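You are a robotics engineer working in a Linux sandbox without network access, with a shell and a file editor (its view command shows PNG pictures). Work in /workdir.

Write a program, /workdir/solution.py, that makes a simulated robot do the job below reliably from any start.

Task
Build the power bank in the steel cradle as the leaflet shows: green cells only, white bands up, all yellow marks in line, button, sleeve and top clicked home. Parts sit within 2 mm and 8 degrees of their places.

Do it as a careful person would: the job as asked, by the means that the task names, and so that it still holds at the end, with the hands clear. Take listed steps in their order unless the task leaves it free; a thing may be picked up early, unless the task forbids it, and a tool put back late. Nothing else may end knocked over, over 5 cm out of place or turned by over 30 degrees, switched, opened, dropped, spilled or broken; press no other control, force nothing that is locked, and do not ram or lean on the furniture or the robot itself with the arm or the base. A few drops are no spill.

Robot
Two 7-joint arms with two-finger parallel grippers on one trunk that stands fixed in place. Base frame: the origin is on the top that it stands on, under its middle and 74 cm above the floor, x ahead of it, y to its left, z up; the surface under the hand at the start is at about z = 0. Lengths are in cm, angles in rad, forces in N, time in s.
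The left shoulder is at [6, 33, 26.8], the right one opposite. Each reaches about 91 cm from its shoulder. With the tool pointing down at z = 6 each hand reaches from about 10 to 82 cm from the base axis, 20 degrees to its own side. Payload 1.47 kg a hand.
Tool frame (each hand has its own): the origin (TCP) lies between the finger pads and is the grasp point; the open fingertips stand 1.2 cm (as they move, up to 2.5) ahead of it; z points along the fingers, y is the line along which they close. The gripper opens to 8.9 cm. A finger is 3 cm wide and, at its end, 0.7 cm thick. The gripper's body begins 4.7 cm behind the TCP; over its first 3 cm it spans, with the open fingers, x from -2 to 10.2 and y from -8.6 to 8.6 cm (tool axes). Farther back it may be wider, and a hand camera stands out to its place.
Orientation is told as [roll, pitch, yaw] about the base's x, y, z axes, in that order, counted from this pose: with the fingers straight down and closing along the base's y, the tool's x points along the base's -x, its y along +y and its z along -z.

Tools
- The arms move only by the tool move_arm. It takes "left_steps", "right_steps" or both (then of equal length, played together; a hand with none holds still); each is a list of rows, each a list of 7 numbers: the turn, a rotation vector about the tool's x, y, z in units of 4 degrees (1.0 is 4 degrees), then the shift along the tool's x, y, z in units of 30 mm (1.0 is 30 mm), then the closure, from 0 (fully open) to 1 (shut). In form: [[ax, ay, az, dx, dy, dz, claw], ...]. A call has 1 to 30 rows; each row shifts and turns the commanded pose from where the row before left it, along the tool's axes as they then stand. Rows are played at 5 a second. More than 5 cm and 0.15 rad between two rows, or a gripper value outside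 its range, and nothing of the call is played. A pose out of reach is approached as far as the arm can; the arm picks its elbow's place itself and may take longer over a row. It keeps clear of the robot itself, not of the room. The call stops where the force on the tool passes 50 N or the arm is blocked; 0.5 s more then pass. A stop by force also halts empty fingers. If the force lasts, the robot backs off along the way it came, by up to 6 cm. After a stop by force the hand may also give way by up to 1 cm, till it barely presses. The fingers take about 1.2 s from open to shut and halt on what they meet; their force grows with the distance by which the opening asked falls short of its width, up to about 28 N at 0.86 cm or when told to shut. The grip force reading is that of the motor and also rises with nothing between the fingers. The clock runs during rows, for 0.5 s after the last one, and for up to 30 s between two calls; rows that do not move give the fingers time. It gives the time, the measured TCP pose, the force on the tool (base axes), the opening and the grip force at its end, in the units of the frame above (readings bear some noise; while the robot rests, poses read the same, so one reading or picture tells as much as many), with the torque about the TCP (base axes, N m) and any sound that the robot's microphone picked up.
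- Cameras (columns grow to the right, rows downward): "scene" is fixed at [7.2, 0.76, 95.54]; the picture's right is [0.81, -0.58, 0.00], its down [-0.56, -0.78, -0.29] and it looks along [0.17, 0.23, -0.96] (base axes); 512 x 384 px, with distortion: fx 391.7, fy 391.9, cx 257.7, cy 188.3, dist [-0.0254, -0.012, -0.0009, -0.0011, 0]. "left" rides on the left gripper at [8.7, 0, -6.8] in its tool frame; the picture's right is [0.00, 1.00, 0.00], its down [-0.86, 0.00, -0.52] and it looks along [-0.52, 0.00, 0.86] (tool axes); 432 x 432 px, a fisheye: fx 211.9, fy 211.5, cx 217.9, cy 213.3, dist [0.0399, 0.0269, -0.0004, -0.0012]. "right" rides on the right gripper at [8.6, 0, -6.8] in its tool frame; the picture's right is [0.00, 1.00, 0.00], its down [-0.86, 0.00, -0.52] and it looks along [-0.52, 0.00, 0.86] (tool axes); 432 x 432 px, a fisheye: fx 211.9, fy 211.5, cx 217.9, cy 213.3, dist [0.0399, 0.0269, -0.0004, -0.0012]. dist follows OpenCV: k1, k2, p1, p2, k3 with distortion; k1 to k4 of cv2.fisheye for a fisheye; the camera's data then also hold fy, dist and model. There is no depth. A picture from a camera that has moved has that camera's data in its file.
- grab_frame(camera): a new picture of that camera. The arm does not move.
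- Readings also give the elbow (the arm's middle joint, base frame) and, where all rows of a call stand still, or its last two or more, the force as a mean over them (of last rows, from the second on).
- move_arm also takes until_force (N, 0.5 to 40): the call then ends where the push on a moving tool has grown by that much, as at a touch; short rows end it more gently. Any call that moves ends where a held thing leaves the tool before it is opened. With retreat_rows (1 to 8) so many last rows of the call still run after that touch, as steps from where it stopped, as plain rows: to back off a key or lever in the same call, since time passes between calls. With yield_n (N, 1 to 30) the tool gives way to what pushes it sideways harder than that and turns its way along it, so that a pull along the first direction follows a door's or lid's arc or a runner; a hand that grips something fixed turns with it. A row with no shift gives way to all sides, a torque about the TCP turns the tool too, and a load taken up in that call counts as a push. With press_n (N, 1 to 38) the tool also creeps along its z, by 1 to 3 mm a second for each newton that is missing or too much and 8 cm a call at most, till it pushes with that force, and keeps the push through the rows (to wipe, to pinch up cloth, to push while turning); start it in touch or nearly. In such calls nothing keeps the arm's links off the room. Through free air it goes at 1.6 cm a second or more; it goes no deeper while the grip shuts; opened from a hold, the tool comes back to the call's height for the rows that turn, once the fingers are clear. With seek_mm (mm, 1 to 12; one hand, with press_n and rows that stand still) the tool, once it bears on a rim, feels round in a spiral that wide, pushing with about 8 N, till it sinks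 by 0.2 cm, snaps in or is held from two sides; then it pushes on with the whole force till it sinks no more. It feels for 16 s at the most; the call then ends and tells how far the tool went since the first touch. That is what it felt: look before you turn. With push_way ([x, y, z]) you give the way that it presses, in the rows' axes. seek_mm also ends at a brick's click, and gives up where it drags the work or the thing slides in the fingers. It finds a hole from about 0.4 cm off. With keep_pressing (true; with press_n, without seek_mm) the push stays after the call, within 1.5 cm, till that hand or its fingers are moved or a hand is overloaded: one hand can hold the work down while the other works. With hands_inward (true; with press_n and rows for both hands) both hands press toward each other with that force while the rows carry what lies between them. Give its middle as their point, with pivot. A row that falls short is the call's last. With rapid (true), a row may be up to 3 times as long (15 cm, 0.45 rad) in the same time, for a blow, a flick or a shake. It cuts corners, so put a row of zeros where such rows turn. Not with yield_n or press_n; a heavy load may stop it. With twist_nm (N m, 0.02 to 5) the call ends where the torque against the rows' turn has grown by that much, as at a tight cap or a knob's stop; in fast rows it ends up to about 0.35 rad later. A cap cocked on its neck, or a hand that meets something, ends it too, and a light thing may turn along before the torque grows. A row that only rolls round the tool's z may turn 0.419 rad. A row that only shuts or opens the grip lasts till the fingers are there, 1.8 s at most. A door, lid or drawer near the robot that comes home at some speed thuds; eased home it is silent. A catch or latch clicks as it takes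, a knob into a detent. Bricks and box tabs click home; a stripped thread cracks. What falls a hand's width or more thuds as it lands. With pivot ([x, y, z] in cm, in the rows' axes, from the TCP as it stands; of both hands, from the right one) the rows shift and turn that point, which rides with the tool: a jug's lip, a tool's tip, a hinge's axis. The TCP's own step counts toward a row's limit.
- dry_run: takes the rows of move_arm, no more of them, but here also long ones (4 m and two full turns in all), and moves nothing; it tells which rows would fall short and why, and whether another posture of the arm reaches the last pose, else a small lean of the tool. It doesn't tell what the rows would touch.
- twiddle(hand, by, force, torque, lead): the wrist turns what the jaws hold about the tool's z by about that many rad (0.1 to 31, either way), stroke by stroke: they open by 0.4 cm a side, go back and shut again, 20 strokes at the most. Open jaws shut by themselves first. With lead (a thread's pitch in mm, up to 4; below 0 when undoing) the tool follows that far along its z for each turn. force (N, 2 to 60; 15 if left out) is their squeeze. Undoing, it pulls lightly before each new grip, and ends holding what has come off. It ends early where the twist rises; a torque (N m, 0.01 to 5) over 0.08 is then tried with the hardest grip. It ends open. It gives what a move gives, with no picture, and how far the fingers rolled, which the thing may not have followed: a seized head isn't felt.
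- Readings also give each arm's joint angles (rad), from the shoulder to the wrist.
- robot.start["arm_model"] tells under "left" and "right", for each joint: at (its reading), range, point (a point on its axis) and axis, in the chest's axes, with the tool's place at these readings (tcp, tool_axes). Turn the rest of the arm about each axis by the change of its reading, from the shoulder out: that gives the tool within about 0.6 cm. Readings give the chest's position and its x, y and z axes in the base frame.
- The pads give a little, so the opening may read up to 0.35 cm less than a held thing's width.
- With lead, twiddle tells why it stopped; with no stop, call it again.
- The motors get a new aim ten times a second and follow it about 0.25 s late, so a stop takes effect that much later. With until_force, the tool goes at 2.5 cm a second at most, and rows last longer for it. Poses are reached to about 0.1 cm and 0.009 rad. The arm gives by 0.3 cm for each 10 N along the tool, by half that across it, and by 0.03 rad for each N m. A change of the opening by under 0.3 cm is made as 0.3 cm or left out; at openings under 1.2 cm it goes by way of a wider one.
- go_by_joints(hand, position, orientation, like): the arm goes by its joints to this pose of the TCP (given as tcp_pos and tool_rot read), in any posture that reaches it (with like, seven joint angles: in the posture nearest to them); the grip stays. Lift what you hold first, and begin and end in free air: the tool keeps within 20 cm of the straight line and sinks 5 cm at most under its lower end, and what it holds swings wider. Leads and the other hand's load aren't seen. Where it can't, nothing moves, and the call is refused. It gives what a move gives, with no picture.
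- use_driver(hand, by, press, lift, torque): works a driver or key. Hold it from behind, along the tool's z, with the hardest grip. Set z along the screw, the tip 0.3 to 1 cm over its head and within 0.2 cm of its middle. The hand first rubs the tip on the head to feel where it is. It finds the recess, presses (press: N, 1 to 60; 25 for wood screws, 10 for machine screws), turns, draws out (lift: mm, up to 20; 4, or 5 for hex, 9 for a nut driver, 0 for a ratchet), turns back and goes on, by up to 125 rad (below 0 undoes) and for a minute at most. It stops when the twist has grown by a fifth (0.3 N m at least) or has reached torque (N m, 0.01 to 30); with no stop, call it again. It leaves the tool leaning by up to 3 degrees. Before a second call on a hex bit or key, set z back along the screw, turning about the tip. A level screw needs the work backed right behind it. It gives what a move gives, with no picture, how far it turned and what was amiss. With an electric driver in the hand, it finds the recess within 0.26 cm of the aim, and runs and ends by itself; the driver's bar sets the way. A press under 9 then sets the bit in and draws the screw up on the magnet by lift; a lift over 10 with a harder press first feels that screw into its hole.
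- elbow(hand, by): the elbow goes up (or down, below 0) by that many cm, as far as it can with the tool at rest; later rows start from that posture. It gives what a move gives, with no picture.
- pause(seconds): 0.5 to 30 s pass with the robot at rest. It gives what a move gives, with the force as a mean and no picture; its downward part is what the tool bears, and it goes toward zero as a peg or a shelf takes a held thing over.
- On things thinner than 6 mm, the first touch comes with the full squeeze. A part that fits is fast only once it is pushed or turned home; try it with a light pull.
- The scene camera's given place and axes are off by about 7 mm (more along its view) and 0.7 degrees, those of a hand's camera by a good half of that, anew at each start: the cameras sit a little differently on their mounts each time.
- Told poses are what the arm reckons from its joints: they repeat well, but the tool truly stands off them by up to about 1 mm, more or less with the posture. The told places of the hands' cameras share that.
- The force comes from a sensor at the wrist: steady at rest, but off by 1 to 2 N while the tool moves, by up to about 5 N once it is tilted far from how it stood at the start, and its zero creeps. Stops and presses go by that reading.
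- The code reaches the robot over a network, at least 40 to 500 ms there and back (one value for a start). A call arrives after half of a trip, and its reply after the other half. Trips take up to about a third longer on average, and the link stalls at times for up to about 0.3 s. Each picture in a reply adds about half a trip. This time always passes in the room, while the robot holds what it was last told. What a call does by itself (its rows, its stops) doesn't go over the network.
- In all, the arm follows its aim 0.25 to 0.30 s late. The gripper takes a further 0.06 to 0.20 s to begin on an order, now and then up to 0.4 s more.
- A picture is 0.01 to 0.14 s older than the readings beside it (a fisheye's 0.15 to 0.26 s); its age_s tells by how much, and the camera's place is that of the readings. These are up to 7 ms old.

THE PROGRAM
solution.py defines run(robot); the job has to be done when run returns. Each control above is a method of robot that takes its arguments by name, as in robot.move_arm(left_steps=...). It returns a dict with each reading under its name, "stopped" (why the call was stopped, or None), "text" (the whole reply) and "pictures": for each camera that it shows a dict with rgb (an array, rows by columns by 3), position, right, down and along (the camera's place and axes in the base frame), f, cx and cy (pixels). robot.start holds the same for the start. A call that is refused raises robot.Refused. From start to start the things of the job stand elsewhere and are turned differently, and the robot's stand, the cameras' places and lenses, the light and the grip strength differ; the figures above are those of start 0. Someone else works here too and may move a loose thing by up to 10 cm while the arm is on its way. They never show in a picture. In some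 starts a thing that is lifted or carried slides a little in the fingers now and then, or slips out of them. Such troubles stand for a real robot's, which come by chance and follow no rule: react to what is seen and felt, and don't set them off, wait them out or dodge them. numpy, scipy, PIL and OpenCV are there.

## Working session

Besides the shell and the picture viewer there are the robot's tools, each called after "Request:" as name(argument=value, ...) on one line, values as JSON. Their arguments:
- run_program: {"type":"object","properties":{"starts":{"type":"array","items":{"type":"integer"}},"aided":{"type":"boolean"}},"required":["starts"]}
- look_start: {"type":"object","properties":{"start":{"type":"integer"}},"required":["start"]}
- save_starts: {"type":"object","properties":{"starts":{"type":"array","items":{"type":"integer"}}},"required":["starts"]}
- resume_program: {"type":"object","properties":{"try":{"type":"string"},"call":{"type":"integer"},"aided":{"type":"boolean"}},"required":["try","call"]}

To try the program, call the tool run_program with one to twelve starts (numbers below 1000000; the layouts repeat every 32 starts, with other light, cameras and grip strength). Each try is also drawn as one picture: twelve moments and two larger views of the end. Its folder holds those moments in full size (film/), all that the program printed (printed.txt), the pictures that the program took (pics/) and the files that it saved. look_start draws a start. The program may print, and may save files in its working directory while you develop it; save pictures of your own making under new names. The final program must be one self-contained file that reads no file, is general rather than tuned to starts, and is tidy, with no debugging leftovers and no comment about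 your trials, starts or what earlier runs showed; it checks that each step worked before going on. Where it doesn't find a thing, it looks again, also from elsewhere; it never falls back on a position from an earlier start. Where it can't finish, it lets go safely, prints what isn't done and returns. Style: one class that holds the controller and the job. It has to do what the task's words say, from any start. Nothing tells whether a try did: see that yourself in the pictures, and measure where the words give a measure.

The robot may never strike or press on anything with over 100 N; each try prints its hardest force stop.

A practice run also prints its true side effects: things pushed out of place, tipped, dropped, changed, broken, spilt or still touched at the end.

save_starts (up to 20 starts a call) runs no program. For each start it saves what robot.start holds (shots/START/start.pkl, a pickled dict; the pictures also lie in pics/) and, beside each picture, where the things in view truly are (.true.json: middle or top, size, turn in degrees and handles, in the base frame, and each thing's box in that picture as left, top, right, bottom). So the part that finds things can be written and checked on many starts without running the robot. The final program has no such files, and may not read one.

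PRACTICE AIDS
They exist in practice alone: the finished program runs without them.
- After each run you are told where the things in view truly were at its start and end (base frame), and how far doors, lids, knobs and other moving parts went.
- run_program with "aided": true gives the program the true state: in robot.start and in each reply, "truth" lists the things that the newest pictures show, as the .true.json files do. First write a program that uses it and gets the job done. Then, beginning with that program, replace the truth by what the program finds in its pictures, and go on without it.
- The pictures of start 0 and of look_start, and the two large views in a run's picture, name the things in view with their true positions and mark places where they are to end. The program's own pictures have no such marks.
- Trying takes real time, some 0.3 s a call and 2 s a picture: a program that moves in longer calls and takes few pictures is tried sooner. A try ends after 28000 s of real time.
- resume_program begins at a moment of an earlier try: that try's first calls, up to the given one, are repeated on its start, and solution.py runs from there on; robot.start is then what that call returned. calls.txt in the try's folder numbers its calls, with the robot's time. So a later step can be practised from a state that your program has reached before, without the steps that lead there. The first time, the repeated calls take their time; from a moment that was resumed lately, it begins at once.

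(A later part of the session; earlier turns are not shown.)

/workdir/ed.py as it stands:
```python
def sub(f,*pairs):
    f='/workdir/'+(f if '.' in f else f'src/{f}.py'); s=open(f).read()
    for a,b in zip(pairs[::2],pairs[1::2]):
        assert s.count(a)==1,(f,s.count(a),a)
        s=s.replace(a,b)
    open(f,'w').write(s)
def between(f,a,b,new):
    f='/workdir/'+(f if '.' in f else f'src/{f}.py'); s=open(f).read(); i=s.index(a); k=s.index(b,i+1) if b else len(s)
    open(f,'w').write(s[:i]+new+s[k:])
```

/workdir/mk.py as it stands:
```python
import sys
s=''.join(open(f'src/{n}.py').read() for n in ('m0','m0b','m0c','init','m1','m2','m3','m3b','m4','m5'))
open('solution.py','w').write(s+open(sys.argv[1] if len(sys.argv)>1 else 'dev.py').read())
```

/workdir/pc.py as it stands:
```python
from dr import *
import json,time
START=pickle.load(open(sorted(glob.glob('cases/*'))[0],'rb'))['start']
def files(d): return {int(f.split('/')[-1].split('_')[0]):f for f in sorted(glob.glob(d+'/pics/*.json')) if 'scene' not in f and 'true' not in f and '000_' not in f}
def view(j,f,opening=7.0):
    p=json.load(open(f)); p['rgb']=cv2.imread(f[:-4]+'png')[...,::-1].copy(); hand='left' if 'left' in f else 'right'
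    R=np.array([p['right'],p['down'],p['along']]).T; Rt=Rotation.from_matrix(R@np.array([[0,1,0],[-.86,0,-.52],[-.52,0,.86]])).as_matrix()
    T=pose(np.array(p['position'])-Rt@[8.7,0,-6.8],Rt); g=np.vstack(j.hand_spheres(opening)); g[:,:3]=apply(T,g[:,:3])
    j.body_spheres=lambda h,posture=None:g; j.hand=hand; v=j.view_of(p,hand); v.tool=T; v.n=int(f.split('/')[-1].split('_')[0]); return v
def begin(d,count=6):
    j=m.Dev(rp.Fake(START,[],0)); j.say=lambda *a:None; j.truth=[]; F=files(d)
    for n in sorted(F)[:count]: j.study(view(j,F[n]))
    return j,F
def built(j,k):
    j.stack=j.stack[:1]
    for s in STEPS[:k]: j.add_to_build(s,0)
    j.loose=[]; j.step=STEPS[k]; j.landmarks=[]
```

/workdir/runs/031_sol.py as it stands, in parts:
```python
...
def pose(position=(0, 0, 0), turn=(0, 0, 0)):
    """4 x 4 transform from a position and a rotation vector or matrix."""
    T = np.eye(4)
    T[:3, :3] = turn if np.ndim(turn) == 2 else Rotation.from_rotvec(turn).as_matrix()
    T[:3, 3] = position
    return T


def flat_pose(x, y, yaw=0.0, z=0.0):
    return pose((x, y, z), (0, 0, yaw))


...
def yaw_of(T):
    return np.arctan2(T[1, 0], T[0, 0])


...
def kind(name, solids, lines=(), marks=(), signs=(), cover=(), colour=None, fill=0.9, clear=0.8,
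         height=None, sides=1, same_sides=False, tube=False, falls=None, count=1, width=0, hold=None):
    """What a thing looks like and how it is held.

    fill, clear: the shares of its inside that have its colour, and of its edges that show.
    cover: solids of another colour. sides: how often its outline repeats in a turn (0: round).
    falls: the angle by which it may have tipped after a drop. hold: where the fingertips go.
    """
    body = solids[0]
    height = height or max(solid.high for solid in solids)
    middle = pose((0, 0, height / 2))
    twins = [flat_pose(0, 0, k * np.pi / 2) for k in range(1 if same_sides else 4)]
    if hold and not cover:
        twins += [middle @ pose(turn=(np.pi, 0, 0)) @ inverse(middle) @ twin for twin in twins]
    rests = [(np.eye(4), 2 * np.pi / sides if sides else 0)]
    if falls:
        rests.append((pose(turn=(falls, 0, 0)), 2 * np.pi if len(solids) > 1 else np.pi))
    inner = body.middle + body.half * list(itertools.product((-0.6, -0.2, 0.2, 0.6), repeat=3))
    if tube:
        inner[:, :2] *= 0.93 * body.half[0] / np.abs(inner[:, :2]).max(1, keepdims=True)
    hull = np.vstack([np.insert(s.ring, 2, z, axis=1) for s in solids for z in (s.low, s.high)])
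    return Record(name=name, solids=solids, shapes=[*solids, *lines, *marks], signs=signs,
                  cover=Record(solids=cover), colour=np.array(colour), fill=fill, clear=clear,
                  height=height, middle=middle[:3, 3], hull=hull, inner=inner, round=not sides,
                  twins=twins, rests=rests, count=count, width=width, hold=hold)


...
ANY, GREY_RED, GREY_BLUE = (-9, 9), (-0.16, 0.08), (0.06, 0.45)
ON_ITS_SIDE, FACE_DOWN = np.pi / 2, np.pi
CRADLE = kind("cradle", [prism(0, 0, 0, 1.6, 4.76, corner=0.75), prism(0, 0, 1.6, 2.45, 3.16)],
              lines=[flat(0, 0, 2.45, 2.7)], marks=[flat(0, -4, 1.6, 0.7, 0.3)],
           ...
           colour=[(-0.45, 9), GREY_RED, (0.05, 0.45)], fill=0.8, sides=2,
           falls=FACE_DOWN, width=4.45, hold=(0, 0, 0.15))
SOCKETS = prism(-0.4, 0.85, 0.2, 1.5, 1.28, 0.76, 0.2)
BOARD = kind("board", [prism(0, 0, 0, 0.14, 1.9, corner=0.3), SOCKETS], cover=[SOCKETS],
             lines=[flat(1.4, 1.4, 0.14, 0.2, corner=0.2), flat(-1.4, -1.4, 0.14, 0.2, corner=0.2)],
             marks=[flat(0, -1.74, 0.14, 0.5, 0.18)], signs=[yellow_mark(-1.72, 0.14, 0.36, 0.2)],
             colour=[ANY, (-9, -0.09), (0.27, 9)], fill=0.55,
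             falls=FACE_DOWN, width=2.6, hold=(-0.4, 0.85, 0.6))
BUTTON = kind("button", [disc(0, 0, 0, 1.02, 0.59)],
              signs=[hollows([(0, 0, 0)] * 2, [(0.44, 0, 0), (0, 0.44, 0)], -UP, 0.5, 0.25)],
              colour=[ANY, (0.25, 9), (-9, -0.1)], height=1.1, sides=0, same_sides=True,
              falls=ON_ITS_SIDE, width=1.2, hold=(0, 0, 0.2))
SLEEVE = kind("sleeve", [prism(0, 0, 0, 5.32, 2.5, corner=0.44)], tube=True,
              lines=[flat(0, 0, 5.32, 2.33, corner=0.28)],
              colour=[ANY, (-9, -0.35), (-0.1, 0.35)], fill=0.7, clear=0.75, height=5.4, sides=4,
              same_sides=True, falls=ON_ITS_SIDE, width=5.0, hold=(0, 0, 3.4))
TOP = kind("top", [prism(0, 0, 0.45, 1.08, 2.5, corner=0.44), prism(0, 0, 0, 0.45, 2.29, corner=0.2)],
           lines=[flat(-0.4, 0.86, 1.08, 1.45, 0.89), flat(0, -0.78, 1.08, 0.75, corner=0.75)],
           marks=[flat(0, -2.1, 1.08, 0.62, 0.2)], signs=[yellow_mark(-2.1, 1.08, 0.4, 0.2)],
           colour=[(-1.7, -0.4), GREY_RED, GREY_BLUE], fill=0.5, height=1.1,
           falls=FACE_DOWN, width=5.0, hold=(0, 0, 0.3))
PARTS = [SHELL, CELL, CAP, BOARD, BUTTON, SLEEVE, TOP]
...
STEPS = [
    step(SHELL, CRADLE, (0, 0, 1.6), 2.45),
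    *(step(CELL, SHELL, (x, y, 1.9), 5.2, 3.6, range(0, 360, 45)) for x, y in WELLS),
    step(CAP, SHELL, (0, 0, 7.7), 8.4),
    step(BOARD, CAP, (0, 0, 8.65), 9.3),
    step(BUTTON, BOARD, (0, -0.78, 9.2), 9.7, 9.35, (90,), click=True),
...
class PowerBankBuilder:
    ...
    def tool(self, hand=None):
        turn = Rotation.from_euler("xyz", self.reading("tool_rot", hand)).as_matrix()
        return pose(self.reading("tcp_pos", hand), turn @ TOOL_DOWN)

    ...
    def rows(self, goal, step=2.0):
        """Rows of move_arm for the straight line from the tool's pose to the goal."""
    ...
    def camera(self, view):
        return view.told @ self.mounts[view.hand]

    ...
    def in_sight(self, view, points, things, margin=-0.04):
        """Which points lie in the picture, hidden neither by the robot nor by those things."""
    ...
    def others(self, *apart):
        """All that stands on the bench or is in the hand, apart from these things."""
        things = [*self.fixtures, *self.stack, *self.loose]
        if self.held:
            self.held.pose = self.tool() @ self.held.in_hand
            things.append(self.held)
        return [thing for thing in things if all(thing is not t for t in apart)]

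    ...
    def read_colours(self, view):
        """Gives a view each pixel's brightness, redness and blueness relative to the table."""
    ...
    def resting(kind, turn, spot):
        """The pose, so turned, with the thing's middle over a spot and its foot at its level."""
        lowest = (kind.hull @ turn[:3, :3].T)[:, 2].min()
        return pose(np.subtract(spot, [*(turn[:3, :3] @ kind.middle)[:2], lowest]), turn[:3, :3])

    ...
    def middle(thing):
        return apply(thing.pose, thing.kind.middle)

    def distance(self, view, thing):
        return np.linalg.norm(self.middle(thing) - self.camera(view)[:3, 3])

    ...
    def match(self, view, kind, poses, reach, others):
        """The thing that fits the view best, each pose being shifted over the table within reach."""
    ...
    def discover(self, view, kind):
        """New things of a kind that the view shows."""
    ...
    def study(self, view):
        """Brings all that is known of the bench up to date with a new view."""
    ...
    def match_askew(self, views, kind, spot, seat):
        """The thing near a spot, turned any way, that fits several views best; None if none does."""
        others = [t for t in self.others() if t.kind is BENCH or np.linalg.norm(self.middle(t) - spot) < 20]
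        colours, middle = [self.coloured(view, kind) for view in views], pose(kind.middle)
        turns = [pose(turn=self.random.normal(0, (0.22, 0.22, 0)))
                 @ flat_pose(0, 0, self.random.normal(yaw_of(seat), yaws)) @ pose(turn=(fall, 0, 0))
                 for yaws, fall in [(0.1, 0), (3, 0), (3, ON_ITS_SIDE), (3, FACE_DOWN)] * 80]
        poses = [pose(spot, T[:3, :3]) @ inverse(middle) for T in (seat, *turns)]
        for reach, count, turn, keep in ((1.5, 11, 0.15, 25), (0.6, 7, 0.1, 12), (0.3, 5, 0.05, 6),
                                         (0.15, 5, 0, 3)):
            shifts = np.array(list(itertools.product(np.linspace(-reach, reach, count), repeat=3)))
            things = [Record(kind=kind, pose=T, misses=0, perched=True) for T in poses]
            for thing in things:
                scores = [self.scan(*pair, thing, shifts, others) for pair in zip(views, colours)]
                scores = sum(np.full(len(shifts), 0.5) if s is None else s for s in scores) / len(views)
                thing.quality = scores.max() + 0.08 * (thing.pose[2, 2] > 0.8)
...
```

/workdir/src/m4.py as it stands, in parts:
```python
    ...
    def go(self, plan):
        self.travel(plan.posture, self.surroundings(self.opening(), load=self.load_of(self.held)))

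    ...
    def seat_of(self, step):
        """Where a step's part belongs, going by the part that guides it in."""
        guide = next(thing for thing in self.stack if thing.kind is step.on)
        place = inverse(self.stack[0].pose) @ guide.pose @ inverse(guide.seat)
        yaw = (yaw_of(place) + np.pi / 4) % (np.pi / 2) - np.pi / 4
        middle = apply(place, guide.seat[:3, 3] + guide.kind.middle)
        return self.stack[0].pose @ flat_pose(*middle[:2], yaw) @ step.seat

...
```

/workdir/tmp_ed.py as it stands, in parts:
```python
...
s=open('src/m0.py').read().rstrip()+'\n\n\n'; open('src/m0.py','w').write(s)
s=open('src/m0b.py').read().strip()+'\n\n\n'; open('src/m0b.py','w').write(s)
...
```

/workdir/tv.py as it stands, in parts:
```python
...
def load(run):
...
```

View /workdir/v/a.png

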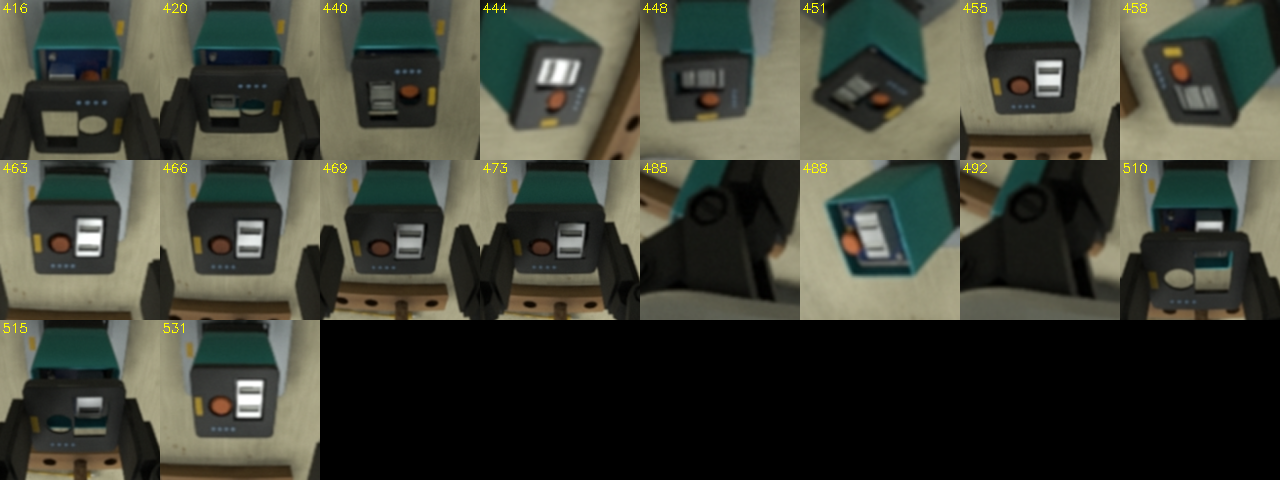

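```bash
cd /workdir && cat > t2.py <<'E'
from pc import *
def test(d,ns,op=7.0):
    j,F=begin(d,8); built(j,7); j.tumbled={'button'}
    for n in ns:
        v=view(j,F[n],op if n not in CLOSE else 2.6); j.read_colours(v); r=j.discover(v,BUTTON); r=[t for t in r if t.quality>0.3 and j.distance(v,t)<32]
        print(n,' | '.join('%s d%.0f sup %.2f fill %.2f q %.2f %s'%('U' if t.pose[2,2]>.5 else 'L%4.0f'%np.degrees(np.arctan2(t.pose[1,2],t.pose[0,2])),j.distance(v,t),t.support,t.fill,t.quality,j.middle(t)[:2].round(1)) for t in r))
CLOSE={446,449,452,516,519,522,592,596,599,412,415,418}
test('runs/032_start5044',[347,355,361,366,369,372,385,393,401,415,438,442,446,449,452,506,510,516,519,522,583,587,592,596,599,603])
CLOSE={1057,1060,1063}; print()
test('runs/032_start5037',[1024,1027,1057,1060,1063])
E
python3 t2.py
```

```text
347 U d18 sup 1.01 fill 1.00 q 1.01 [ 4.8 40.7] | L  31 d18 sup 0.79 fill 1.00 q 0.74 [ 4.9 40.8]
355 U d18 sup 0.84 fill 1.00 q 0.84 [ 4.1 41.3] | L -52 d18 sup 1.08 fill 1.00 q 1.03 [ 4.  41.2]
361 U d29 sup 0.69 fill 1.00 q 0.69 [ 4.1 41.4] | L -52 d29 sup 1.25 fill 1.00 q 1.20 [ 4.1 41.2]
366 U d27 sup 1.09 fill 1.00 q 1.09 [ 4.1 41.2] | L -52 d27 sup 1.21 fill 1.00 q 1.16 [ 4.  41.2]
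369 U d27 sup 1.12 fill 1.00 q 1.12 [ 4.  41.3] | L -53 d27 sup 1.08 fill 1.00 q 1.03 [ 4.  41.3]
372 U d31 sup 0.65 fill 1.00 q 0.65 [ 4.1 41.3] | L -52 d31 sup 1.04 fill 1.00 q 0.99 [ 4.1 41.2]
385 U d19 sup 0.89 fill 1.00 q 0.89 [ 4.  41.2] | L -52 d19 sup 1.08 fill 1.00 q 1.03 [ 4.  41.2]
393 U d21 sup 1.08 fill 1.00 q 1.08 [ 3.2 42. ] | L -30 d21 sup 1.05 fill 1.00 q 1.00 [ 3.2 42. ]
401 U d29 sup 1.00 fill 1.00 q 1.00 [ 3.1 42. ] | L  82 d29 sup 0.79 fill 1.00 q 0.74 [ 3.1 42.1]
415 U d15 sup 1.21 fill 1.00 q 1.21 [ 3.1 42. ] | L -60 d15 sup 0.74 fill 1.00 q 0.69 [ 3.1 42.1]
438 U d20 sup 1.17 fill 1.00 q 1.17 [27.8 57.6] | L -15 d20 sup 1.13 fill 1.00 q 1.08 [27.8 57.6]
442 U d25 sup 0.97 fill 1.00 q 0.97 [27.7 57.5] | L  74 d25 sup 1.08 fill 1.00 q 1.03 [27.7 57.5]
446 U d20 sup 0.87 fill 1.00 q 0.87 [27.7 57.6] | L -16 d20 sup 1.25 fill 1.00 q 1.20 [27.7 57.6]
449 U d14 sup 0.68 fill 1.00 q 0.68 [27.7 57.6] | L -14 d14 sup 1.07 fill 1.00 q 1.02 [27.8 57.6]
452 U d13 sup 0.56 fill 1.00 q 0.56 [27.8 57.6] | L -15 d13 sup 1.02 fill 1.00 q 0.97 [27.8 57.6]
506 U d19 sup 1.21 fill 1.00 q 1.21 [30.8 54.4] | L  -1 d19 sup 1.21 fill 1.00 q 1.16 [30.8 54.4]
510 U d32 sup 0.79 fill 0.97 q 0.79 [30.8 54.4] | L  -0 d32 sup 0.89 fill 0.94 q 0.84 [30.7 54.4]
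516 U d20 sup 1.12 fill 1.00 q 1.12 [30.8 54.4] | L   1 d20 sup 1.21 fill 1.00 q 1.16 [30.8 54.3]
519 U d14 sup 0.96 fill 1.00 q 0.96 [30.8 54.4] | L  -0 d14 sup 0.97 fill 1.00 q 0.92 [30.8 54.4]
522 U d13 sup 0.72 fill 1.00 q 0.72 [30.8 54.4] | L -15 d13 sup 0.61 fill 1.00 q 0.56 [30.7 54.5]
583 U d20 sup 1.17 fill 1.00 q 1.17 [30.9 54.2] | L  -0 d20 sup 1.05 fill 1.00 q 1.00 [30.9 54.2]
587 U d30 sup 1.04 fill 1.00 q 1.04 [31.1 54.2] | L   1 d30 sup 0.92 fill 1.00 q 0.87 [30.9 54.2]
592 U d20 sup 0.87 fill 1.00 q 0.87 [31.  54.2] | L  -6 d20 sup 1.12 fill 1.00 q 1.07 [31.  54.2]
596 U d14 sup 0.72 fill 1.00 q 0.72 [30.9 54.4] | L   1 d14 sup 1.05 fill 1.00 q 1.00 [31.  54.2]
599 U d13 sup 0.46 fill 0.93 q 0.46 [30.9 54.4] | L   6 d13 sup 0.77 fill 0.99 q 0.72 [30.9 54.2]
603 U d22 sup 1.25 fill 1.00 q 1.25 [30.9 54.2] | L   0 d22 sup 1.17 fill 1.00 q 1.12 [31.  54.2]

1024 U d18 sup 1.08 fill 1.00 q 1.08 [33.9 16.9] | L -67 d18 sup 0.86 fill 1.00 q 0.81 [33.9 16.8]
1027 U d12 sup 1.21 fill 1.00 q 1.21 [33.9 16.9] | L  15 d12 sup 0.64 fill 1.00 q 0.59 [33.9 16.9]
1057 U d19 sup 1.08 fill 1.00 q 1.08 [33.9 17. ] | L -23 d19 sup 0.93 fill 1.00 q 0.88 [34. 17.]
1060 U d14 sup 1.25 fill 1.00 q 1.25 [33.9 17. ] | L -31 d14 sup 0.85 fill 1.00 q 0.80 [34.  16.9]
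1063 U d12 sup 1.09 fill 1.00 q 1.09 [33.8 16.9] | L -31 d12 sup 0.98 fill 1.00 q 0.93 [33.9 16.9]
```

```bash
cd /workdir && cat > t3.py <<'E'
from pc import *
U={5024:(34.1,44.2),5025:(49.3,44.6),5026:(38.7,43.1),5027:(55.5,50.3),5029:(28.9,40.0),5030:(20.1,35.0),5035:(47.6,52.7),5034:(43.9,32.9)}
C=[(f'runs/031_start{s}',c,0,300,'U') for s,c in U.items()]
C+=[('runs/032_start5044',c,a,b,'L') for c,a,b in (((4.0,41.2),350,386),((27.75,57.6),436,453),((30.8,54.4),500,523),((30.95,54.2),580,640))]
out=[]
for d,c,a,b,k in C[int(sys.argv[1])::2] if (sys:=__import__('sys')) else 0:
    j,F=begin(d,8); j.loose=[t for t in j.loose if t.kind is not BUTTON and k=='U']; c=np.r_[c,0]; rows=[]
    poses=[j.resting(BUTTON,np.eye(4),c)]+[j.resting(BUTTON,flat_pose(0,0,y)@BUTTON.rests[1][0],c) for y in np.arange(16)*np.pi/16]
    for n in sorted(F):
        if not a<n<b: continue
        p=json.load(open(F[n]))
        if np.linalg.norm(c-p['position'])>33: continue
        v=view(j,F[n],3.0)
        if not j.in_sight(v,c+[[0,0,.6],[1,1,0],[-1,-1,0],[1,-1,0],[-1,1,0]],j.others()).all(): continue
        j.read_colours(v); r=[j.match(v,BUTTON,[T],0.4,j.others()) for T in poses]; s=np.array([t.support if t else 0 for t in r]); e=j.camera(v)[:3,3]-c
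        if r[0] and r[0].fill>0.7: rows.append((n,np.linalg.norm(e),np.degrees(np.arccos(e[2]/np.linalg.norm(e))),np.degrees(np.arctan2(e[1],e[0]))%180,s))
        if len(rows)>9: break
    print(d[-4:],k,' '.join('[d%.0f a%.0f b%.0f %+.2f]'%(*r[1:4],r[4][0]-r[4][1:].max()) for r in rows),flush=True); out.append((k,rows))
pickle.dump(out,open('t3_%s.pkl'%sys.argv[1],'wb'))
E
(python3 t3.py 0 & python3 t3.py 1; wait)
```

```text
5025 U [d22 a7 b161 +0.09] [d29 a41 b140 +0.03] [d27 a38 b41 -0.03] [d18 a7 b55 +0.09] [d14 a9 b58 +0.26] [d11 a11 b55 +0.43] [d11 a11 b53 +0.36] [d21 a20 b97 +0.20] [d19 a22 b97 +0.16] [d25 a20 b97 +0.14]
5024 U [d25 a25 b41 +0.22] [d24 a22 b144 +0.08] [d25 a24 b175 +0.17] [d30 a14 b75 -0.05] [d27 a32 b101 +0.12] [d33 a29 b32 -0.00] [d30 a15 b54 -0.13] [d29 a12 b129 +0.11] [d25 a25 b179 +0.04] [d30 a40 b49 +0.04]
5027 U [d23 a8 b31 +0.14] [d33 a52 b77 +0.08] [d32 a55 b77 +0.08] [d25 a39 b94 +0.17] [d23 a41 b93 +0.19] [d22 a46 b94 +0.25] [d22 a46 b94 +0.21] [d31 a52 b100 -0.04] [d30 a54 b100 -0.04] [d33 a51 b74 +0.12]
5026 U [d27 a38 b28 +0.27] [d23 a21 b146 +0.21] [d30 a43 b95 +0.12] [d26 a32 b64 +0.20] [d30 a48 b46 +0.22] [d26 a58 b46 +0.08] [d29 a51 b47 +0.04] [d19 a10 b171 +0.33] [d17 a12 b171 +0.51] [d15 a13 b170 +0.54]
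5030 U [d26 a34 b99 -0.01] [d30 a43 b33 +0.04] [d26 a32 b126 +0.12] [d24 a24 b38 +0.25] [d32 a51 b60 -0.08] [d28 a61 b60 -0.04] [d30 a54 b60 -0.27] [d33 a55 b26 -0.08] [d32 a57 b26 -0.08] [d31 a61 b26 -0.04]
5029 U [d26 a34 b82 +0.12] [d22 a9 b5 +0.21] [d26 a34 b147 +0.08] [d33 a48 b174 -0.01] [d19 a18 b107 +0.11] [d15 a23 b107 +0.20] [d12 a29 b107 +0.29] [d12 a29 b106 +0.37] [d27 a42 b132 +0.08] [d23 a52 b131 +0.08]
5034 U [d25 a27 b87 +0.13] [d28 a36 b168 +0.12] [d23 a34 b48 +0.12] [d20 a18 b71 +0.29] [d19 a19 b71 +0.28] [d16 a22 b70 +0.46] [d16 a23 b71 +0.49] [d23 a33 b103 +0.08] [d21 a35 b104 +0.21] [d19 a39 b103 +0.08]
5035 U [d23 a19 b86 +0.26] [d26 a34 b8 -0.21] [d27 a36 b3 +0.16] [d32 a48 b126 -0.09] [d26 a33 b8 -0.18] [d30 a53 b162 -0.15] [d31 a63 b95 -0.05] [d33 a57 b94 +0.03] [d20 a20 b97 +0.34] [d18 a21 b98 +0.28]
5044 L [d21 a23 b166 +0.04] [d26 a34 b68 -0.08] [d20 a28 b0 -0.38] [d15 a40 b180 -0.31] [d13 a46 b1 -0.40]
5044 L [d19 a35 b57 -0.25] [d29 a43 b165 -0.51] [d28 a39 b117 -0.12] [d27 a38 b145 +0.08] [d31 a46 b86 -0.17] [d32 a48 b136 -0.04] [d19 a35 b142 -0.20]
5044 L [d20 a27 b180 +0.12] [d31 a46 b172 +0.13] [d20 a28 b150 -0.23] [d15 a40 b150 -0.32] [d23 a21 b5 +0.12] [d27 a38 b84 -0.17] [d19 a23 b150 -0.40] [d14 a33 b150 -0.33] [d12 a39 b150 -0.51] [d28 a5 b172 -0.00]
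5044 L [d20 a26 b1 +0.04] [d20 a28 b0 -0.12] [d15 a40 b0 +0.03] [d13 a46 b180 -0.06]
```

```bash
cd /workdir && for d in runs/0[12]*_start*; do s=${d##*start}; if [ $((s%32)) -eq 20 ] && [ -f $d/dev.txt ]; then echo "## $d"; grep -E "button" $d/dev.txt | grep -E "==|Setback|pulled|turning|put down|DONE" | cut -c1-190 | head -14; fi; done | tail -50; echo; grep -l "== pull" runs/*/dev.txt | while read f; do echo $f $(grep "== pull" $f | awk '{print $7}' | tr '\n' ' '); done
```

```text
## runs/015_start212
[307 t607 p64]   turning NONE left button err [ 0.11 -0.07 -0.05] 0.0 tilt 0/0 [  1.37 -22.94   0.54] cpu 23.4
[309 t639 p64]   turning NONE left button err [ 0.11 -0.07 -0.05] 0.0 tilt 0/0 [  1.37 -22.94   0.54] cpu 21.3
[310 t670 p64]   turning NONE left button err [ 0.11 -0.07 -0.05] 0.0 tilt 0/0 [  1.37 -22.94   0.54] cpu 20.0
[311 t701 p64]   turning NONE left button err [ 0.11 -0.07 -0.05] 0.0 tilt 0/0 [  1.37 -22.94   0.54] cpu 19.7
[312 t732 p64]   turning NONE left button err [ 0.11 -0.07 -0.05] 0.0 tilt 0/0 [  1.37 -22.94   0.54] cpu 24.8
[321 t791 p65]   turning NONE right button err [ 0.1  -0.13 -0.05] 0.0 tilt 0/0 [  1.35 -22.98   0.54] cpu 9.1
Setback: neither hand can get at the button.
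[328 t821 p65]   turning NONE left button err [ 0.1  -0.13 -0.05] 0.0 tilt 0/0 [  1.35 -22.98   0.54] cpu 29.0
[329 t852 p65]   turning NONE left button err [ 0.1  -0.13 -0.05] 0.0 tilt 0/0 [  1.35 -22.98   0.54] cpu 25.9
[330 t883 p65]   turning NONE left button err [ 0.1  -0.13 -0.05] 0.0 tilt 0/0 [  1.35 -22.98   0.54] cpu 26.0
[331 t914 p65]   turning NONE left button err [ 0.1  -0.13 -0.05] 0.0 tilt 0/0 [  1.35 -22.98   0.54] cpu 26.9
[332 t945 p65]   turning NONE left button err [ 0.1  -0.13 -0.05] 0.0 tilt 0/0 [  1.35 -22.98   0.54] cpu 26.0
[333 t976 p65]   turning NONE left button err [ 0.1  -0.13 -0.05] 0.0 tilt 0/0 [  1.35 -22.98   0.54] cpu 27.2
[342 t1030 p66]   turning NONE right button err [ 0.08 -0.13 -0.05] 0.0 tilt 0/0 [  1.34 -22.98   0.54] cpu 9.2
## runs/017_start20
## runs/018_start20
## runs/019_start244
## runs/020_start20
## runs/022_start1012
[291 t698 p60]   turning NONE left button err [ 0.02 -0.21 -0.05] 0.0 tilt 0/0 [  1.25 -22.98   0.56] cpu 19.1
[291 t698 p60]   turning NONE right button err [ 0.02 -0.21 -0.05] 0.0 tilt 0/0 [  1.25 -22.98   0.56] cpu 12.4
Setback: neither hand can get at the button.
[297 t744 p62]   turning NONE left button err [ 0.07 -0.13 -0.06] 0.0 tilt 0/0 [  1.29 -22.9    0.55] cpu 27.8
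[297 t744 p62]   turning NONE right button err [ 0.07 -0.13 -0.06] 0.0 tilt 0/0 [  1.29 -22.9    0.55] cpu 12.6
Setback: neither hand can get at the button.
[304 t788 p64]   turning NONE left button err [-0.   -0.06 -0.06] 0.0 tilt 0/0 [  1.21 -22.83   0.55] cpu 13.9
[304 t788 p64]   turning NONE right button err [-0.   -0.06 -0.06] 0.0 tilt 0/0 [  1.21 -22.83   0.55] cpu 9.7
Setback: neither hand can get at the button.
[311 t835 p66]   turning NONE left button err [ 0.03 -0.08 -0.06] 0.0 tilt 0/0 [  1.26 -22.86   0.55] cpu 18.7
[311 t835 p66]   turning NONE right button err [ 0.03 -0.08 -0.06] 0.0 tilt 0/0 [  1.26 -22.86   0.55] cpu 13.6
Setback: neither hand can get at the button.
[318 t881 p68]   turning NONE left button err [ 0.05 -0.13 -0.06] 0.0 tilt 0/0 [  1.23 -22.9    0.55] cpu 27.5
[318 t881 p68]   turning NONE right button err [ 0.05 -0.13 -0.06] 0.0 tilt 0/0 [  1.23 -22.9    0.55] cpu 12.6
## runs/024_start20
[18 t50 p4]   turning left button err [ 0.07 -0.03 -0.05] 0.0 tilt 0/0 lean 70 -> 70 w 1.2 worth -10.6 room -0.7 q5 0.2 cpu 24.9
[18 t50 p4]   turning NONE right button err [ 0.07 -0.03 -0.05] 0.0 tilt 0/0 [  1.29 -22.86   0.55] cpu 13.8
[18 t50 p4] == pull left button err [ 0.07 -0.03 -0.05] 0.0 tilt 0/0 [  1.29 -22.86   0.55] cost 5.4 room -0.4 [-3.54  3.54  0.  ]
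[34 t118 p7]   turning left button err [-0.02  0.01 -0.05] 0.0 tilt 0/0 lean -10 -> -10 w 1.2 worth -0.2 room 1.3 q5 2.5 cpu 22.5
[34 t118 p7]   turning NONE right button err [-0.02  0.01 -0.05] 0.0 tilt 0/0 [ -1.61 -25.7    0.55] cpu 13.9
[34 t118 p7] == take left button err [-0.02  0.01 -0.05] 0.0 tilt 0/0 [ -1.61 -25.7    0.55] cost 4.1 room 1.3 tries 0
## runs/025_start2036
[294 t678 p62]   turning left button err [ 0.02  0.04 -0.05] 0.0 tilt 0/0 lean 65 -> 65 w 1.2 worth -10.7 room -0.6 q5 -0.4 cpu 26.9
[294 t678 p62]   turning NONE right button err [ 0.02  0.04 -0.05] 0.0 tilt 0/0 [  1.24 -22.88   0.55] cpu 19.5
[294 t678 p62] == pull left button err [ 0.02  0.04 -0.05] 0.0 tilt 0/0 [  1.24 -22.88   0.55] cost 5.4 room -0.3 [-4.62  1.91  0.  ]
[311 t746 p65]   turning left button err [-0.05  0.08 -0.05] 0.0 tilt 0/0 lean -10 -> -10 w 1.2 worth -0.5 room 1.3 q5 2.5 cpu 28.4
[311 t746 p65]   turning NONE right button err [-0.05  0.08 -0.05] 0.0 tilt 0/0 [ -0.54 -27.33   0.55] cpu 15.0
[311 t746 p65] == take left button err [-0.05  0.08 -0.05] 0.0 tilt 0/0 [ -0.54 -27.33   0.55] cost 3.7 room 1.3 tries 0
[352 t864 p71] == take left button err [ 0.05  0.12 -0.05] 0.0 tilt 0/0 [-12.72   3.48   0.55] cost 0.8 room 2.2 tries 2
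[388 t929 p78]   DONE True button err [ 0.05  0.17 -0.05] 0.0 tilt 0/0 sup 0.88 [-0.   -0.    0.   -0.01  0.    0.  ] fill 1.00 1.00

runs/022_start1016/dev.txt cap cap cap
runs/024_start20/dev.txt button
runs/025_start2036/dev.txt button
runs/026_start2040/dev.txt cap board
runs/030_start4002/dev.txt cap
```

```bash
cd /workdir && cat > t4.py <<'E'
from pc import *
d='runs/032_start5037'; j,F=begin(d,10); j.stack=j.stack[:1]; keep=[t for t in j.loose if t.kind in (BUTTON,SLEEVE,TOP)]; built(j,6); j.loose=keep; j.tumbled={'board'}
def show(): return [(j.middle(t).round(2),'tilt %.0f yaw %.0f'%(np.degrees(np.arccos(t.pose[2,2])),np.degrees(yaw_of(t.pose))),len(t.sightings),'sup %.2f'%t.sightings[-1].support,t.misses,t.perched) for t in j.loose if t.kind is BOARD]
vs=[]
for n in sorted(F):
    if 506<n<682:
        v=view(j,F[n],5.2); j.study(v); vs.append(v); print(n,v.tool[:3,3].round(1),show())
c=np.array([22.4,2.5,0.8]); near=[v for v in vs if 16<np.linalg.norm(j.camera(v)[:3,3]-c)<28 and j.in_sight(v,c[None],[])[0]]
j.loose=[t for t in j.loose if t.kind is not BOARD]
for k in (0,4,8):
    r=j.match_askew(near[k:k+3],BOARD,c,j.seat_of(STEPS[6])); print([v.n for v in near[k:k+3]],r and (round(r.quality,2),j.middle(r),r.pose[:3,2],np.degrees(yaw_of(r.pose))))
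E
python3 t4.py | sed 's/np.float64//g; s/array//g'
```

```text
521 [23.6  4.5 15. ] [(([22.12,  3.46,  0.75]), 'tilt 180 yaw -53', 1, 'sup 0.71', 0, False)]
527 [18.7 12.6 15. ] [(([21.96,  3.39,  0.75]), 'tilt 180 yaw -54', 2, 'sup 0.54', 0, False)]
533 [23.2  1.8 11.5] [(([22.55,  2.8 ,  0.75]), 'tilt 180 yaw -56', 1, 'sup 0.55', 0, False)]
537 [21.6  4.5 15. ] [(([22.44,  2.89,  0.75]), 'tilt 180 yaw -55', 2, 'sup 0.49', 0, False)]
542 [24.2  0.5 11.5] [(([23.23,  1.81,  0.75]), 'tilt 180 yaw -55', 1, 'sup 0.44', 0, False)]
545 [24.1  0.8  5.4] [(([23.21,  1.8 ,  0.75]), 'tilt 180 yaw -54', 2, 'sup 0.42', 0, False)]
548 [24.   0.   3.3] []
553 [29.7 -2.6 15. ] [(([22.64,  3.21,  0.75]), 'tilt 180 yaw 35', 1, 'sup 0.87', 0, False)]
557 [15.6 -3.4 15. ] [(([22.6 ,  3.24,  0.75]), 'tilt 180 yaw 35', 2, 'sup 0.61', 0, False)]
562 [23.7  1.7 11.5] [(([22.4 ,  3.05,  0.75]), 'tilt 180 yaw 33', 3, 'sup 0.48', 0, False)]
565 [23.3  1.1  5.5] [(([22.37,  3.03,  0.75]), 'tilt 180 yaw 33', 3, 'sup 0.48', 1, False)]
572 [20.3 18.9 15.1] [(([22.36,  2.99,  0.75]), 'tilt 180 yaw 33', 4, 'sup 0.46', 0, False)]
584 [22.1  3.3 11.4] [(([22.3 ,  2.96,  0.75]), 'tilt 180 yaw 35', 5, 'sup 0.46', 0, False)]
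590 [31.3  1.8 21. ] [(([22.26,  2.99,  0.75]), 'tilt 180 yaw 35', 6, 'sup 0.46', 0, False)]
596 [22.7  2.5 11.5] [(([22.28,  2.99,  0.75]), 'tilt 180 yaw 35', 7, 'sup 0.48', 0, False)]
600 [21.6 12.5 14.9] [(([22.28,  3.85,  0.75]), 'tilt 180 yaw 35', 1, 'sup 0.69', 0, False)]
606 [21.5  1.  11.5] [(([22.52,  3.5 ,  0.75]), 'tilt 180 yaw 35', 2, 'sup 0.41', 0, False)]
610 [13.8 -5.7 15. ] [(([22.54,  3.4 ,  0.75]), 'tilt 180 yaw 36', 3, 'sup 0.48', 0, False)]
615 [22.9  0.8 11.5] [(([22.56,  2.57,  0.75]), 'tilt 180 yaw 35', 1, 'sup 0.46', 0, False)]
619 [13.6 -3.6 21. ] [(([22.38,  2.8 ,  0.75]), 'tilt 180 yaw 35', 2, 'sup 0.73', 0, False)]
624 [22.8  1.8 11.2] [(([22.05,  3.05,  0.75]), 'tilt 180 yaw 36', 3, 'sup 0.49', 0, False)]
628 [11.6  9.8 15. ] [(([22.1 ,  3.17,  0.75]), 'tilt 180 yaw 36', 4, 'sup 0.61', 0, False)]
633 [21.8  2.8 11.1] [(([22.12,  3.21,  0.75]), 'tilt 180 yaw 36', 5, 'sup 0.59', 0, False)]
636 [22.1  3.2  5.3] [(([22.12,  3.23,  0.75]), 'tilt 180 yaw 36', 6, 'sup 0.46', 0, False)]
639 [22.3  3.3  2.5] [(([22.97,  3.42,  0.75]), 'tilt 180 yaw 37', 1, 'sup 0.56', 0, False)]
645 [14.9 11.3 15. ] [(([22.92,  3.38,  0.75]), 'tilt 180 yaw 37', 2, 'sup 0.64', 0, False)]
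651 [22.9  3.5 11.2] [(([22.63,  2.56,  0.75]), 'tilt 180 yaw 36', 1, 'sup 0.55', 0, False)]
654 [22.4  2.8  5.1] [(([22.59,  2.61,  0.75]), 'tilt 180 yaw 35', 2, 'sup 0.50', 0, False)]
657 [22.5  2.9  2.6] [(([22.63,  2.56,  0.75]), 'tilt 180 yaw 35', 3, 'sup 0.36', 0, False)]
663 [22.7  2.7 11.2] [(([22.55,  2.66,  0.75]), 'tilt 180 yaw 35', 4, 'sup 0.46', 0, False)]
666 [ 14.  -12.7  15. ] [(([21.81,  2.7 ,  0.75]), 'tilt 180 yaw 37', 1, 'sup 0.64', 0, False)]
673 [23.   1.8 11.1] [(([21.9 ,  2.78,  0.75]), 'tilt 180 yaw 36', 2, 'sup 0.43', 0, False)]
676 [23.3  1.7  5. ] [(([22.04,  2.86,  0.75]), 'tilt 180 yaw 37', 3, 'sup 0.48', 0, False)]
679 [23.1  2.   2.5] [(([22.06,  2.86,  0.75]), 'tilt 180 yaw 37', 4, 'sup 0.40', 0, False)]
[521, 527, 537] ((1.02), ([22.11,  3.25,  0.95]), ([-0.03,  0.11,  0.99]), (-143.67203290405442))
[553, 557, 562] ((1.1), ([22.03,  2.89,  0.37]), ([ 0.06, -0.11, -0.99]), (-146.36921358580523))
[590, 600, 606] ((1.01), ([22.13,  3.15,  1.1 ]), ([0.  , 0.12, 0.99]), (-143.37311706411097))
```

```bash
cd /workdir && grep -h -E "== take .*(board|cap|top) err" runs/0[12]*/dev.txt runs/030*/dev.txt | grep -v "tilt 0/0" | sed -E 's/.*== take [a-z]+ //; s/err \[[^]]*\] [-0-9.]+ //; s/\[.*//' | sort | uniq -c | sort -k2,2 -k1,1nr | head -50; grep -E "== take .*board err" runs/0*/dev.txt | grep -E "/1[0-9][0-9] " | cut -c1-150 | head
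```

```text
      7 board tilt 180/98 
      3 board tilt 1/0 
      2 board tilt 180/103 
      2 board tilt 180/180 
      1 board tilt 180/0 
      8 cap tilt 180/169 
      6 cap tilt 0/25 
      1 cap tilt 1/0 
      1 cap tilt 12/12 
      1 cap tilt 180/25 
      4 top tilt 180/180 
      1 top tilt 8/9 
runs/027_start2033/dev.txt:[248 t633 p53] == take left board err [-0.12 -0.06 -0.05] -89.9 tilt 180/180 [9.78 1.45 0.75] cost 1.0 room 3.7 tries 0
runs/027_start2033/dev.txt:[278 t703 p59] == take left board err [-0.    0.01 -0.05] -89.8 tilt 180/180 [-12.24  -8.23   0.75] cost 0.9 room 4.0 tries
runs/030_start4018/dev.txt:[465 t1103 p97] == take left board err [-0.96  1.21 -0.94] 4.6 tilt 180/103 [-22.66  -4.61   0.75] cost 2.5 room 1.1 tries 
runs/030_start4018/dev.txt:[616 t1484 p136] == take left board err [-0.85  0.82 -0.94] -2.5 tilt 180/103 [-22.53  -4.99   0.75] cost 3.1 room 0.8 trie
```

```bash
cd /workdir && python3 - <<'E'
from ed import *
sub('m0c',
'''tube=False, falls=None,''','''tube=False, falls=(),''',
'''    falls: the angle by which it may have tipped after a drop. hold: where the fingertips go.''',
'''    falls: the turns by which it may have tipped after a drop. hold: where the fingertips go.''',
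'''    if falls:
        rests.append((pose(turn=(falls, 0, 0)), 2 * np.pi if len(solids) > 1 else np.pi))
''','''    rests += [(pose(turn=fall), np.pi if same_sides else 2 * np.pi) for fall in falls]
''',
'''ON_ITS_SIDE, FACE_DOWN = np.pi / 2, np.pi
''','''ON_ITS_SIDE, FACE_DOWN = [(np.pi / 2, 0, 0)], [(np.pi, 0, 0)]
ON_AN_EDGE = [(np.pi / 2, 0, 0), (0, np.pi / 2, 0), (-np.pi / 2, 0, 0), (0, -np.pi / 2, 0)]
''',
'''           falls=FACE_DOWN, width=4.45''','''           falls=FACE_DOWN + ON_AN_EDGE[:2], width=4.45''',
'''             falls=FACE_DOWN, width=2.6''','''             falls=FACE_DOWN + [(-1.78, 0, 0), (0, -1.73, 0)], width=2.6''',
'''           falls=FACE_DOWN, width=5.0''','''           falls=FACE_DOWN + ON_AN_EDGE, width=5.0''')
sub('m3b','''                 @ flat_pose(0, 0, self.random.normal(yaw_of(seat), yaws)) @ pose(turn=(fall, 0, 0))
                 for yaws, fall in [(0.1, 0), (3, 0), (3, ON_ITS_SIDE), (3, FACE_DOWN)] * 80]
''','''                 @ flat_pose(0, 0, self.random.normal(yaw_of(seat), yaws)) @ pose(turn=fall)
                 for edge in ON_AN_EDGE * 20
                 for yaws, fall in [(0.1, (0, 0, 0)), (3, (0, 0, 0)), (3, edge), (3, *FACE_DOWN)]]
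''')
E
python3 mk.py; grep -n "DROP\|LOCATED\|slipped" runs/027_start2033/dev.txt runs/030_start4025/dev.txt | cut -c1-170; grep -l "cap err.*180/169" runs/0*/dev.txt | while read f; do echo $f; grep -E "== take .*cap|Setback: the cap" $f | cut -c1-130; done | head -30; grep -E "== take .*board.*180/0" runs/0*/dev.txt | cut -c1-160; ls runs/027_start2033/pics | sed -n 100,103p
```

```text
runs/027_start2033/dev.txt:70:Setback: the board slipped out of the fingers.
runs/030_start4025/dev.txt:69:[228 t454 p51] DROP board r 3.8 foot 10.8
runs/030_start4025/dev.txt:71:Setback: the board slipped out of the fingers.
runs/030_start4025/dev.txt:96:[296 t614 p69] LOCATED board err [-0.12  0.34 -1.06] -71.0 tilt 180/98 [-7.92 -7.86  0.75] perched False
runs/030_start4025/dev.txt:286:[820 t1954 p204] DROP sleeve r 2.1 foot 11.8
runs/030_start4025/dev.txt:288:Setback: the sleeve slipped out of the fingers.
runs/030_start4025/dev.txt:296:[845 t2022 p210] LOCATED sleeve err [-0.07  0.08 -0.01] 0.5 tilt 0/0 [-16.29 -20.35   2.7 ] perched False
runs/024_start1/dev.txt
[23 t59 p6] == take left cap err [-0.02  0.19 -0.  ] -0.5 tilt 0/0 [-6.51 11.38  0.45] cost 5.1 room -0.0 tries 0
[157 t357 p39] == take left cap err [-0.05  0.21 -0.35] 90.8 tilt 180/169 [-10.23 -28.9    0.45] cost 3.4 room 0.7 tries 0
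runs/029_start3008/dev.txt
[242 t542 p51] == take left cap err [ 0.15 -0.03  0.  ] -0.2 tilt 0/0 [10.54 -6.1   0.45] cost 1.4 room 2.8 tries 2
[285 t634 p62] == take left cap err [-0.1  -0.08 -0.35] 89.6 tilt 180/169 [ 9.17 -4.32  0.45] cost 1.4 room 2.7 tries 0
[344 t790 p76] == take left cap err [ 0.23  0.06 -0.34] 90.5 tilt 180/169 [-18.25  10.27   0.45] cost 2.6 room 1.7 tries 0
[376 t867 p82] == take left cap err [0.09 0.04 0.  ] -0.6 tilt 0/0 [-4.5  10.24  0.45] cost 1.1 room 3.7 tries 2
runs/029_start3034/dev.txt
[185 t434 p40] == take left cap err [0.01 0.03 0.  ] 0.3 tilt 0/0 [ -7.98 -19.62   0.45] cost 0.5 room 4.0 tries 2
[231 t545 p52] == take left cap err [-0.13 -0.   -0.35] -176.5 tilt 180/169 [ -0.43 -11.94   0.45] cost 2.1 room 1.7 tries 0
[282 t689 p64] == take left cap err [ 0.08  0.03 -0.35] 90.9 tilt 180/169 [  4.62 -11.7    0.45] cost 2.0 room 1.7 tries 0
[339 t866 p78] == take left cap err [-0.02  0.   -0.35] -2.2 tilt 180/169 [  8.19 -11.94   0.45] cost 2.9 room 1.7 tries 0
[371 t964 p84] == take left cap err [ 0.03  0.18 -0.  ] 0.1 tilt 0/0 [  3.9  -15.22   0.45] cost 0.5 room 4.0 tries 2
[408 t1055 p93] == take left cap err [-0.08  0.05 -0.36] 88.2 tilt 180/169 [-8.14 -4.94  0.45] cost 0.8 room 4.0 tries 0
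[511 t1347 p122] == take left cap err [-0.08  0.25 -0.36] 0.6 tilt 180/169 [-12.67 -10.76   0.45] cost 2.1 room 1.7 tries 0
[542 t1444 p128] == take left cap err [-0.06  0.13 -0.01] 0.0 tilt 0/0 [-12.51 -16.08   0.45] cost 1.0 room 4.0 tries 2
runs/029_start3047/dev.txt:[212 t438 p47] == take left board err [-0.18 -0.25 -0.05] -1.3 tilt 180/0 [ -2.82 -16.23   0.75] cost 0.9 room 4.0 tries 0
```

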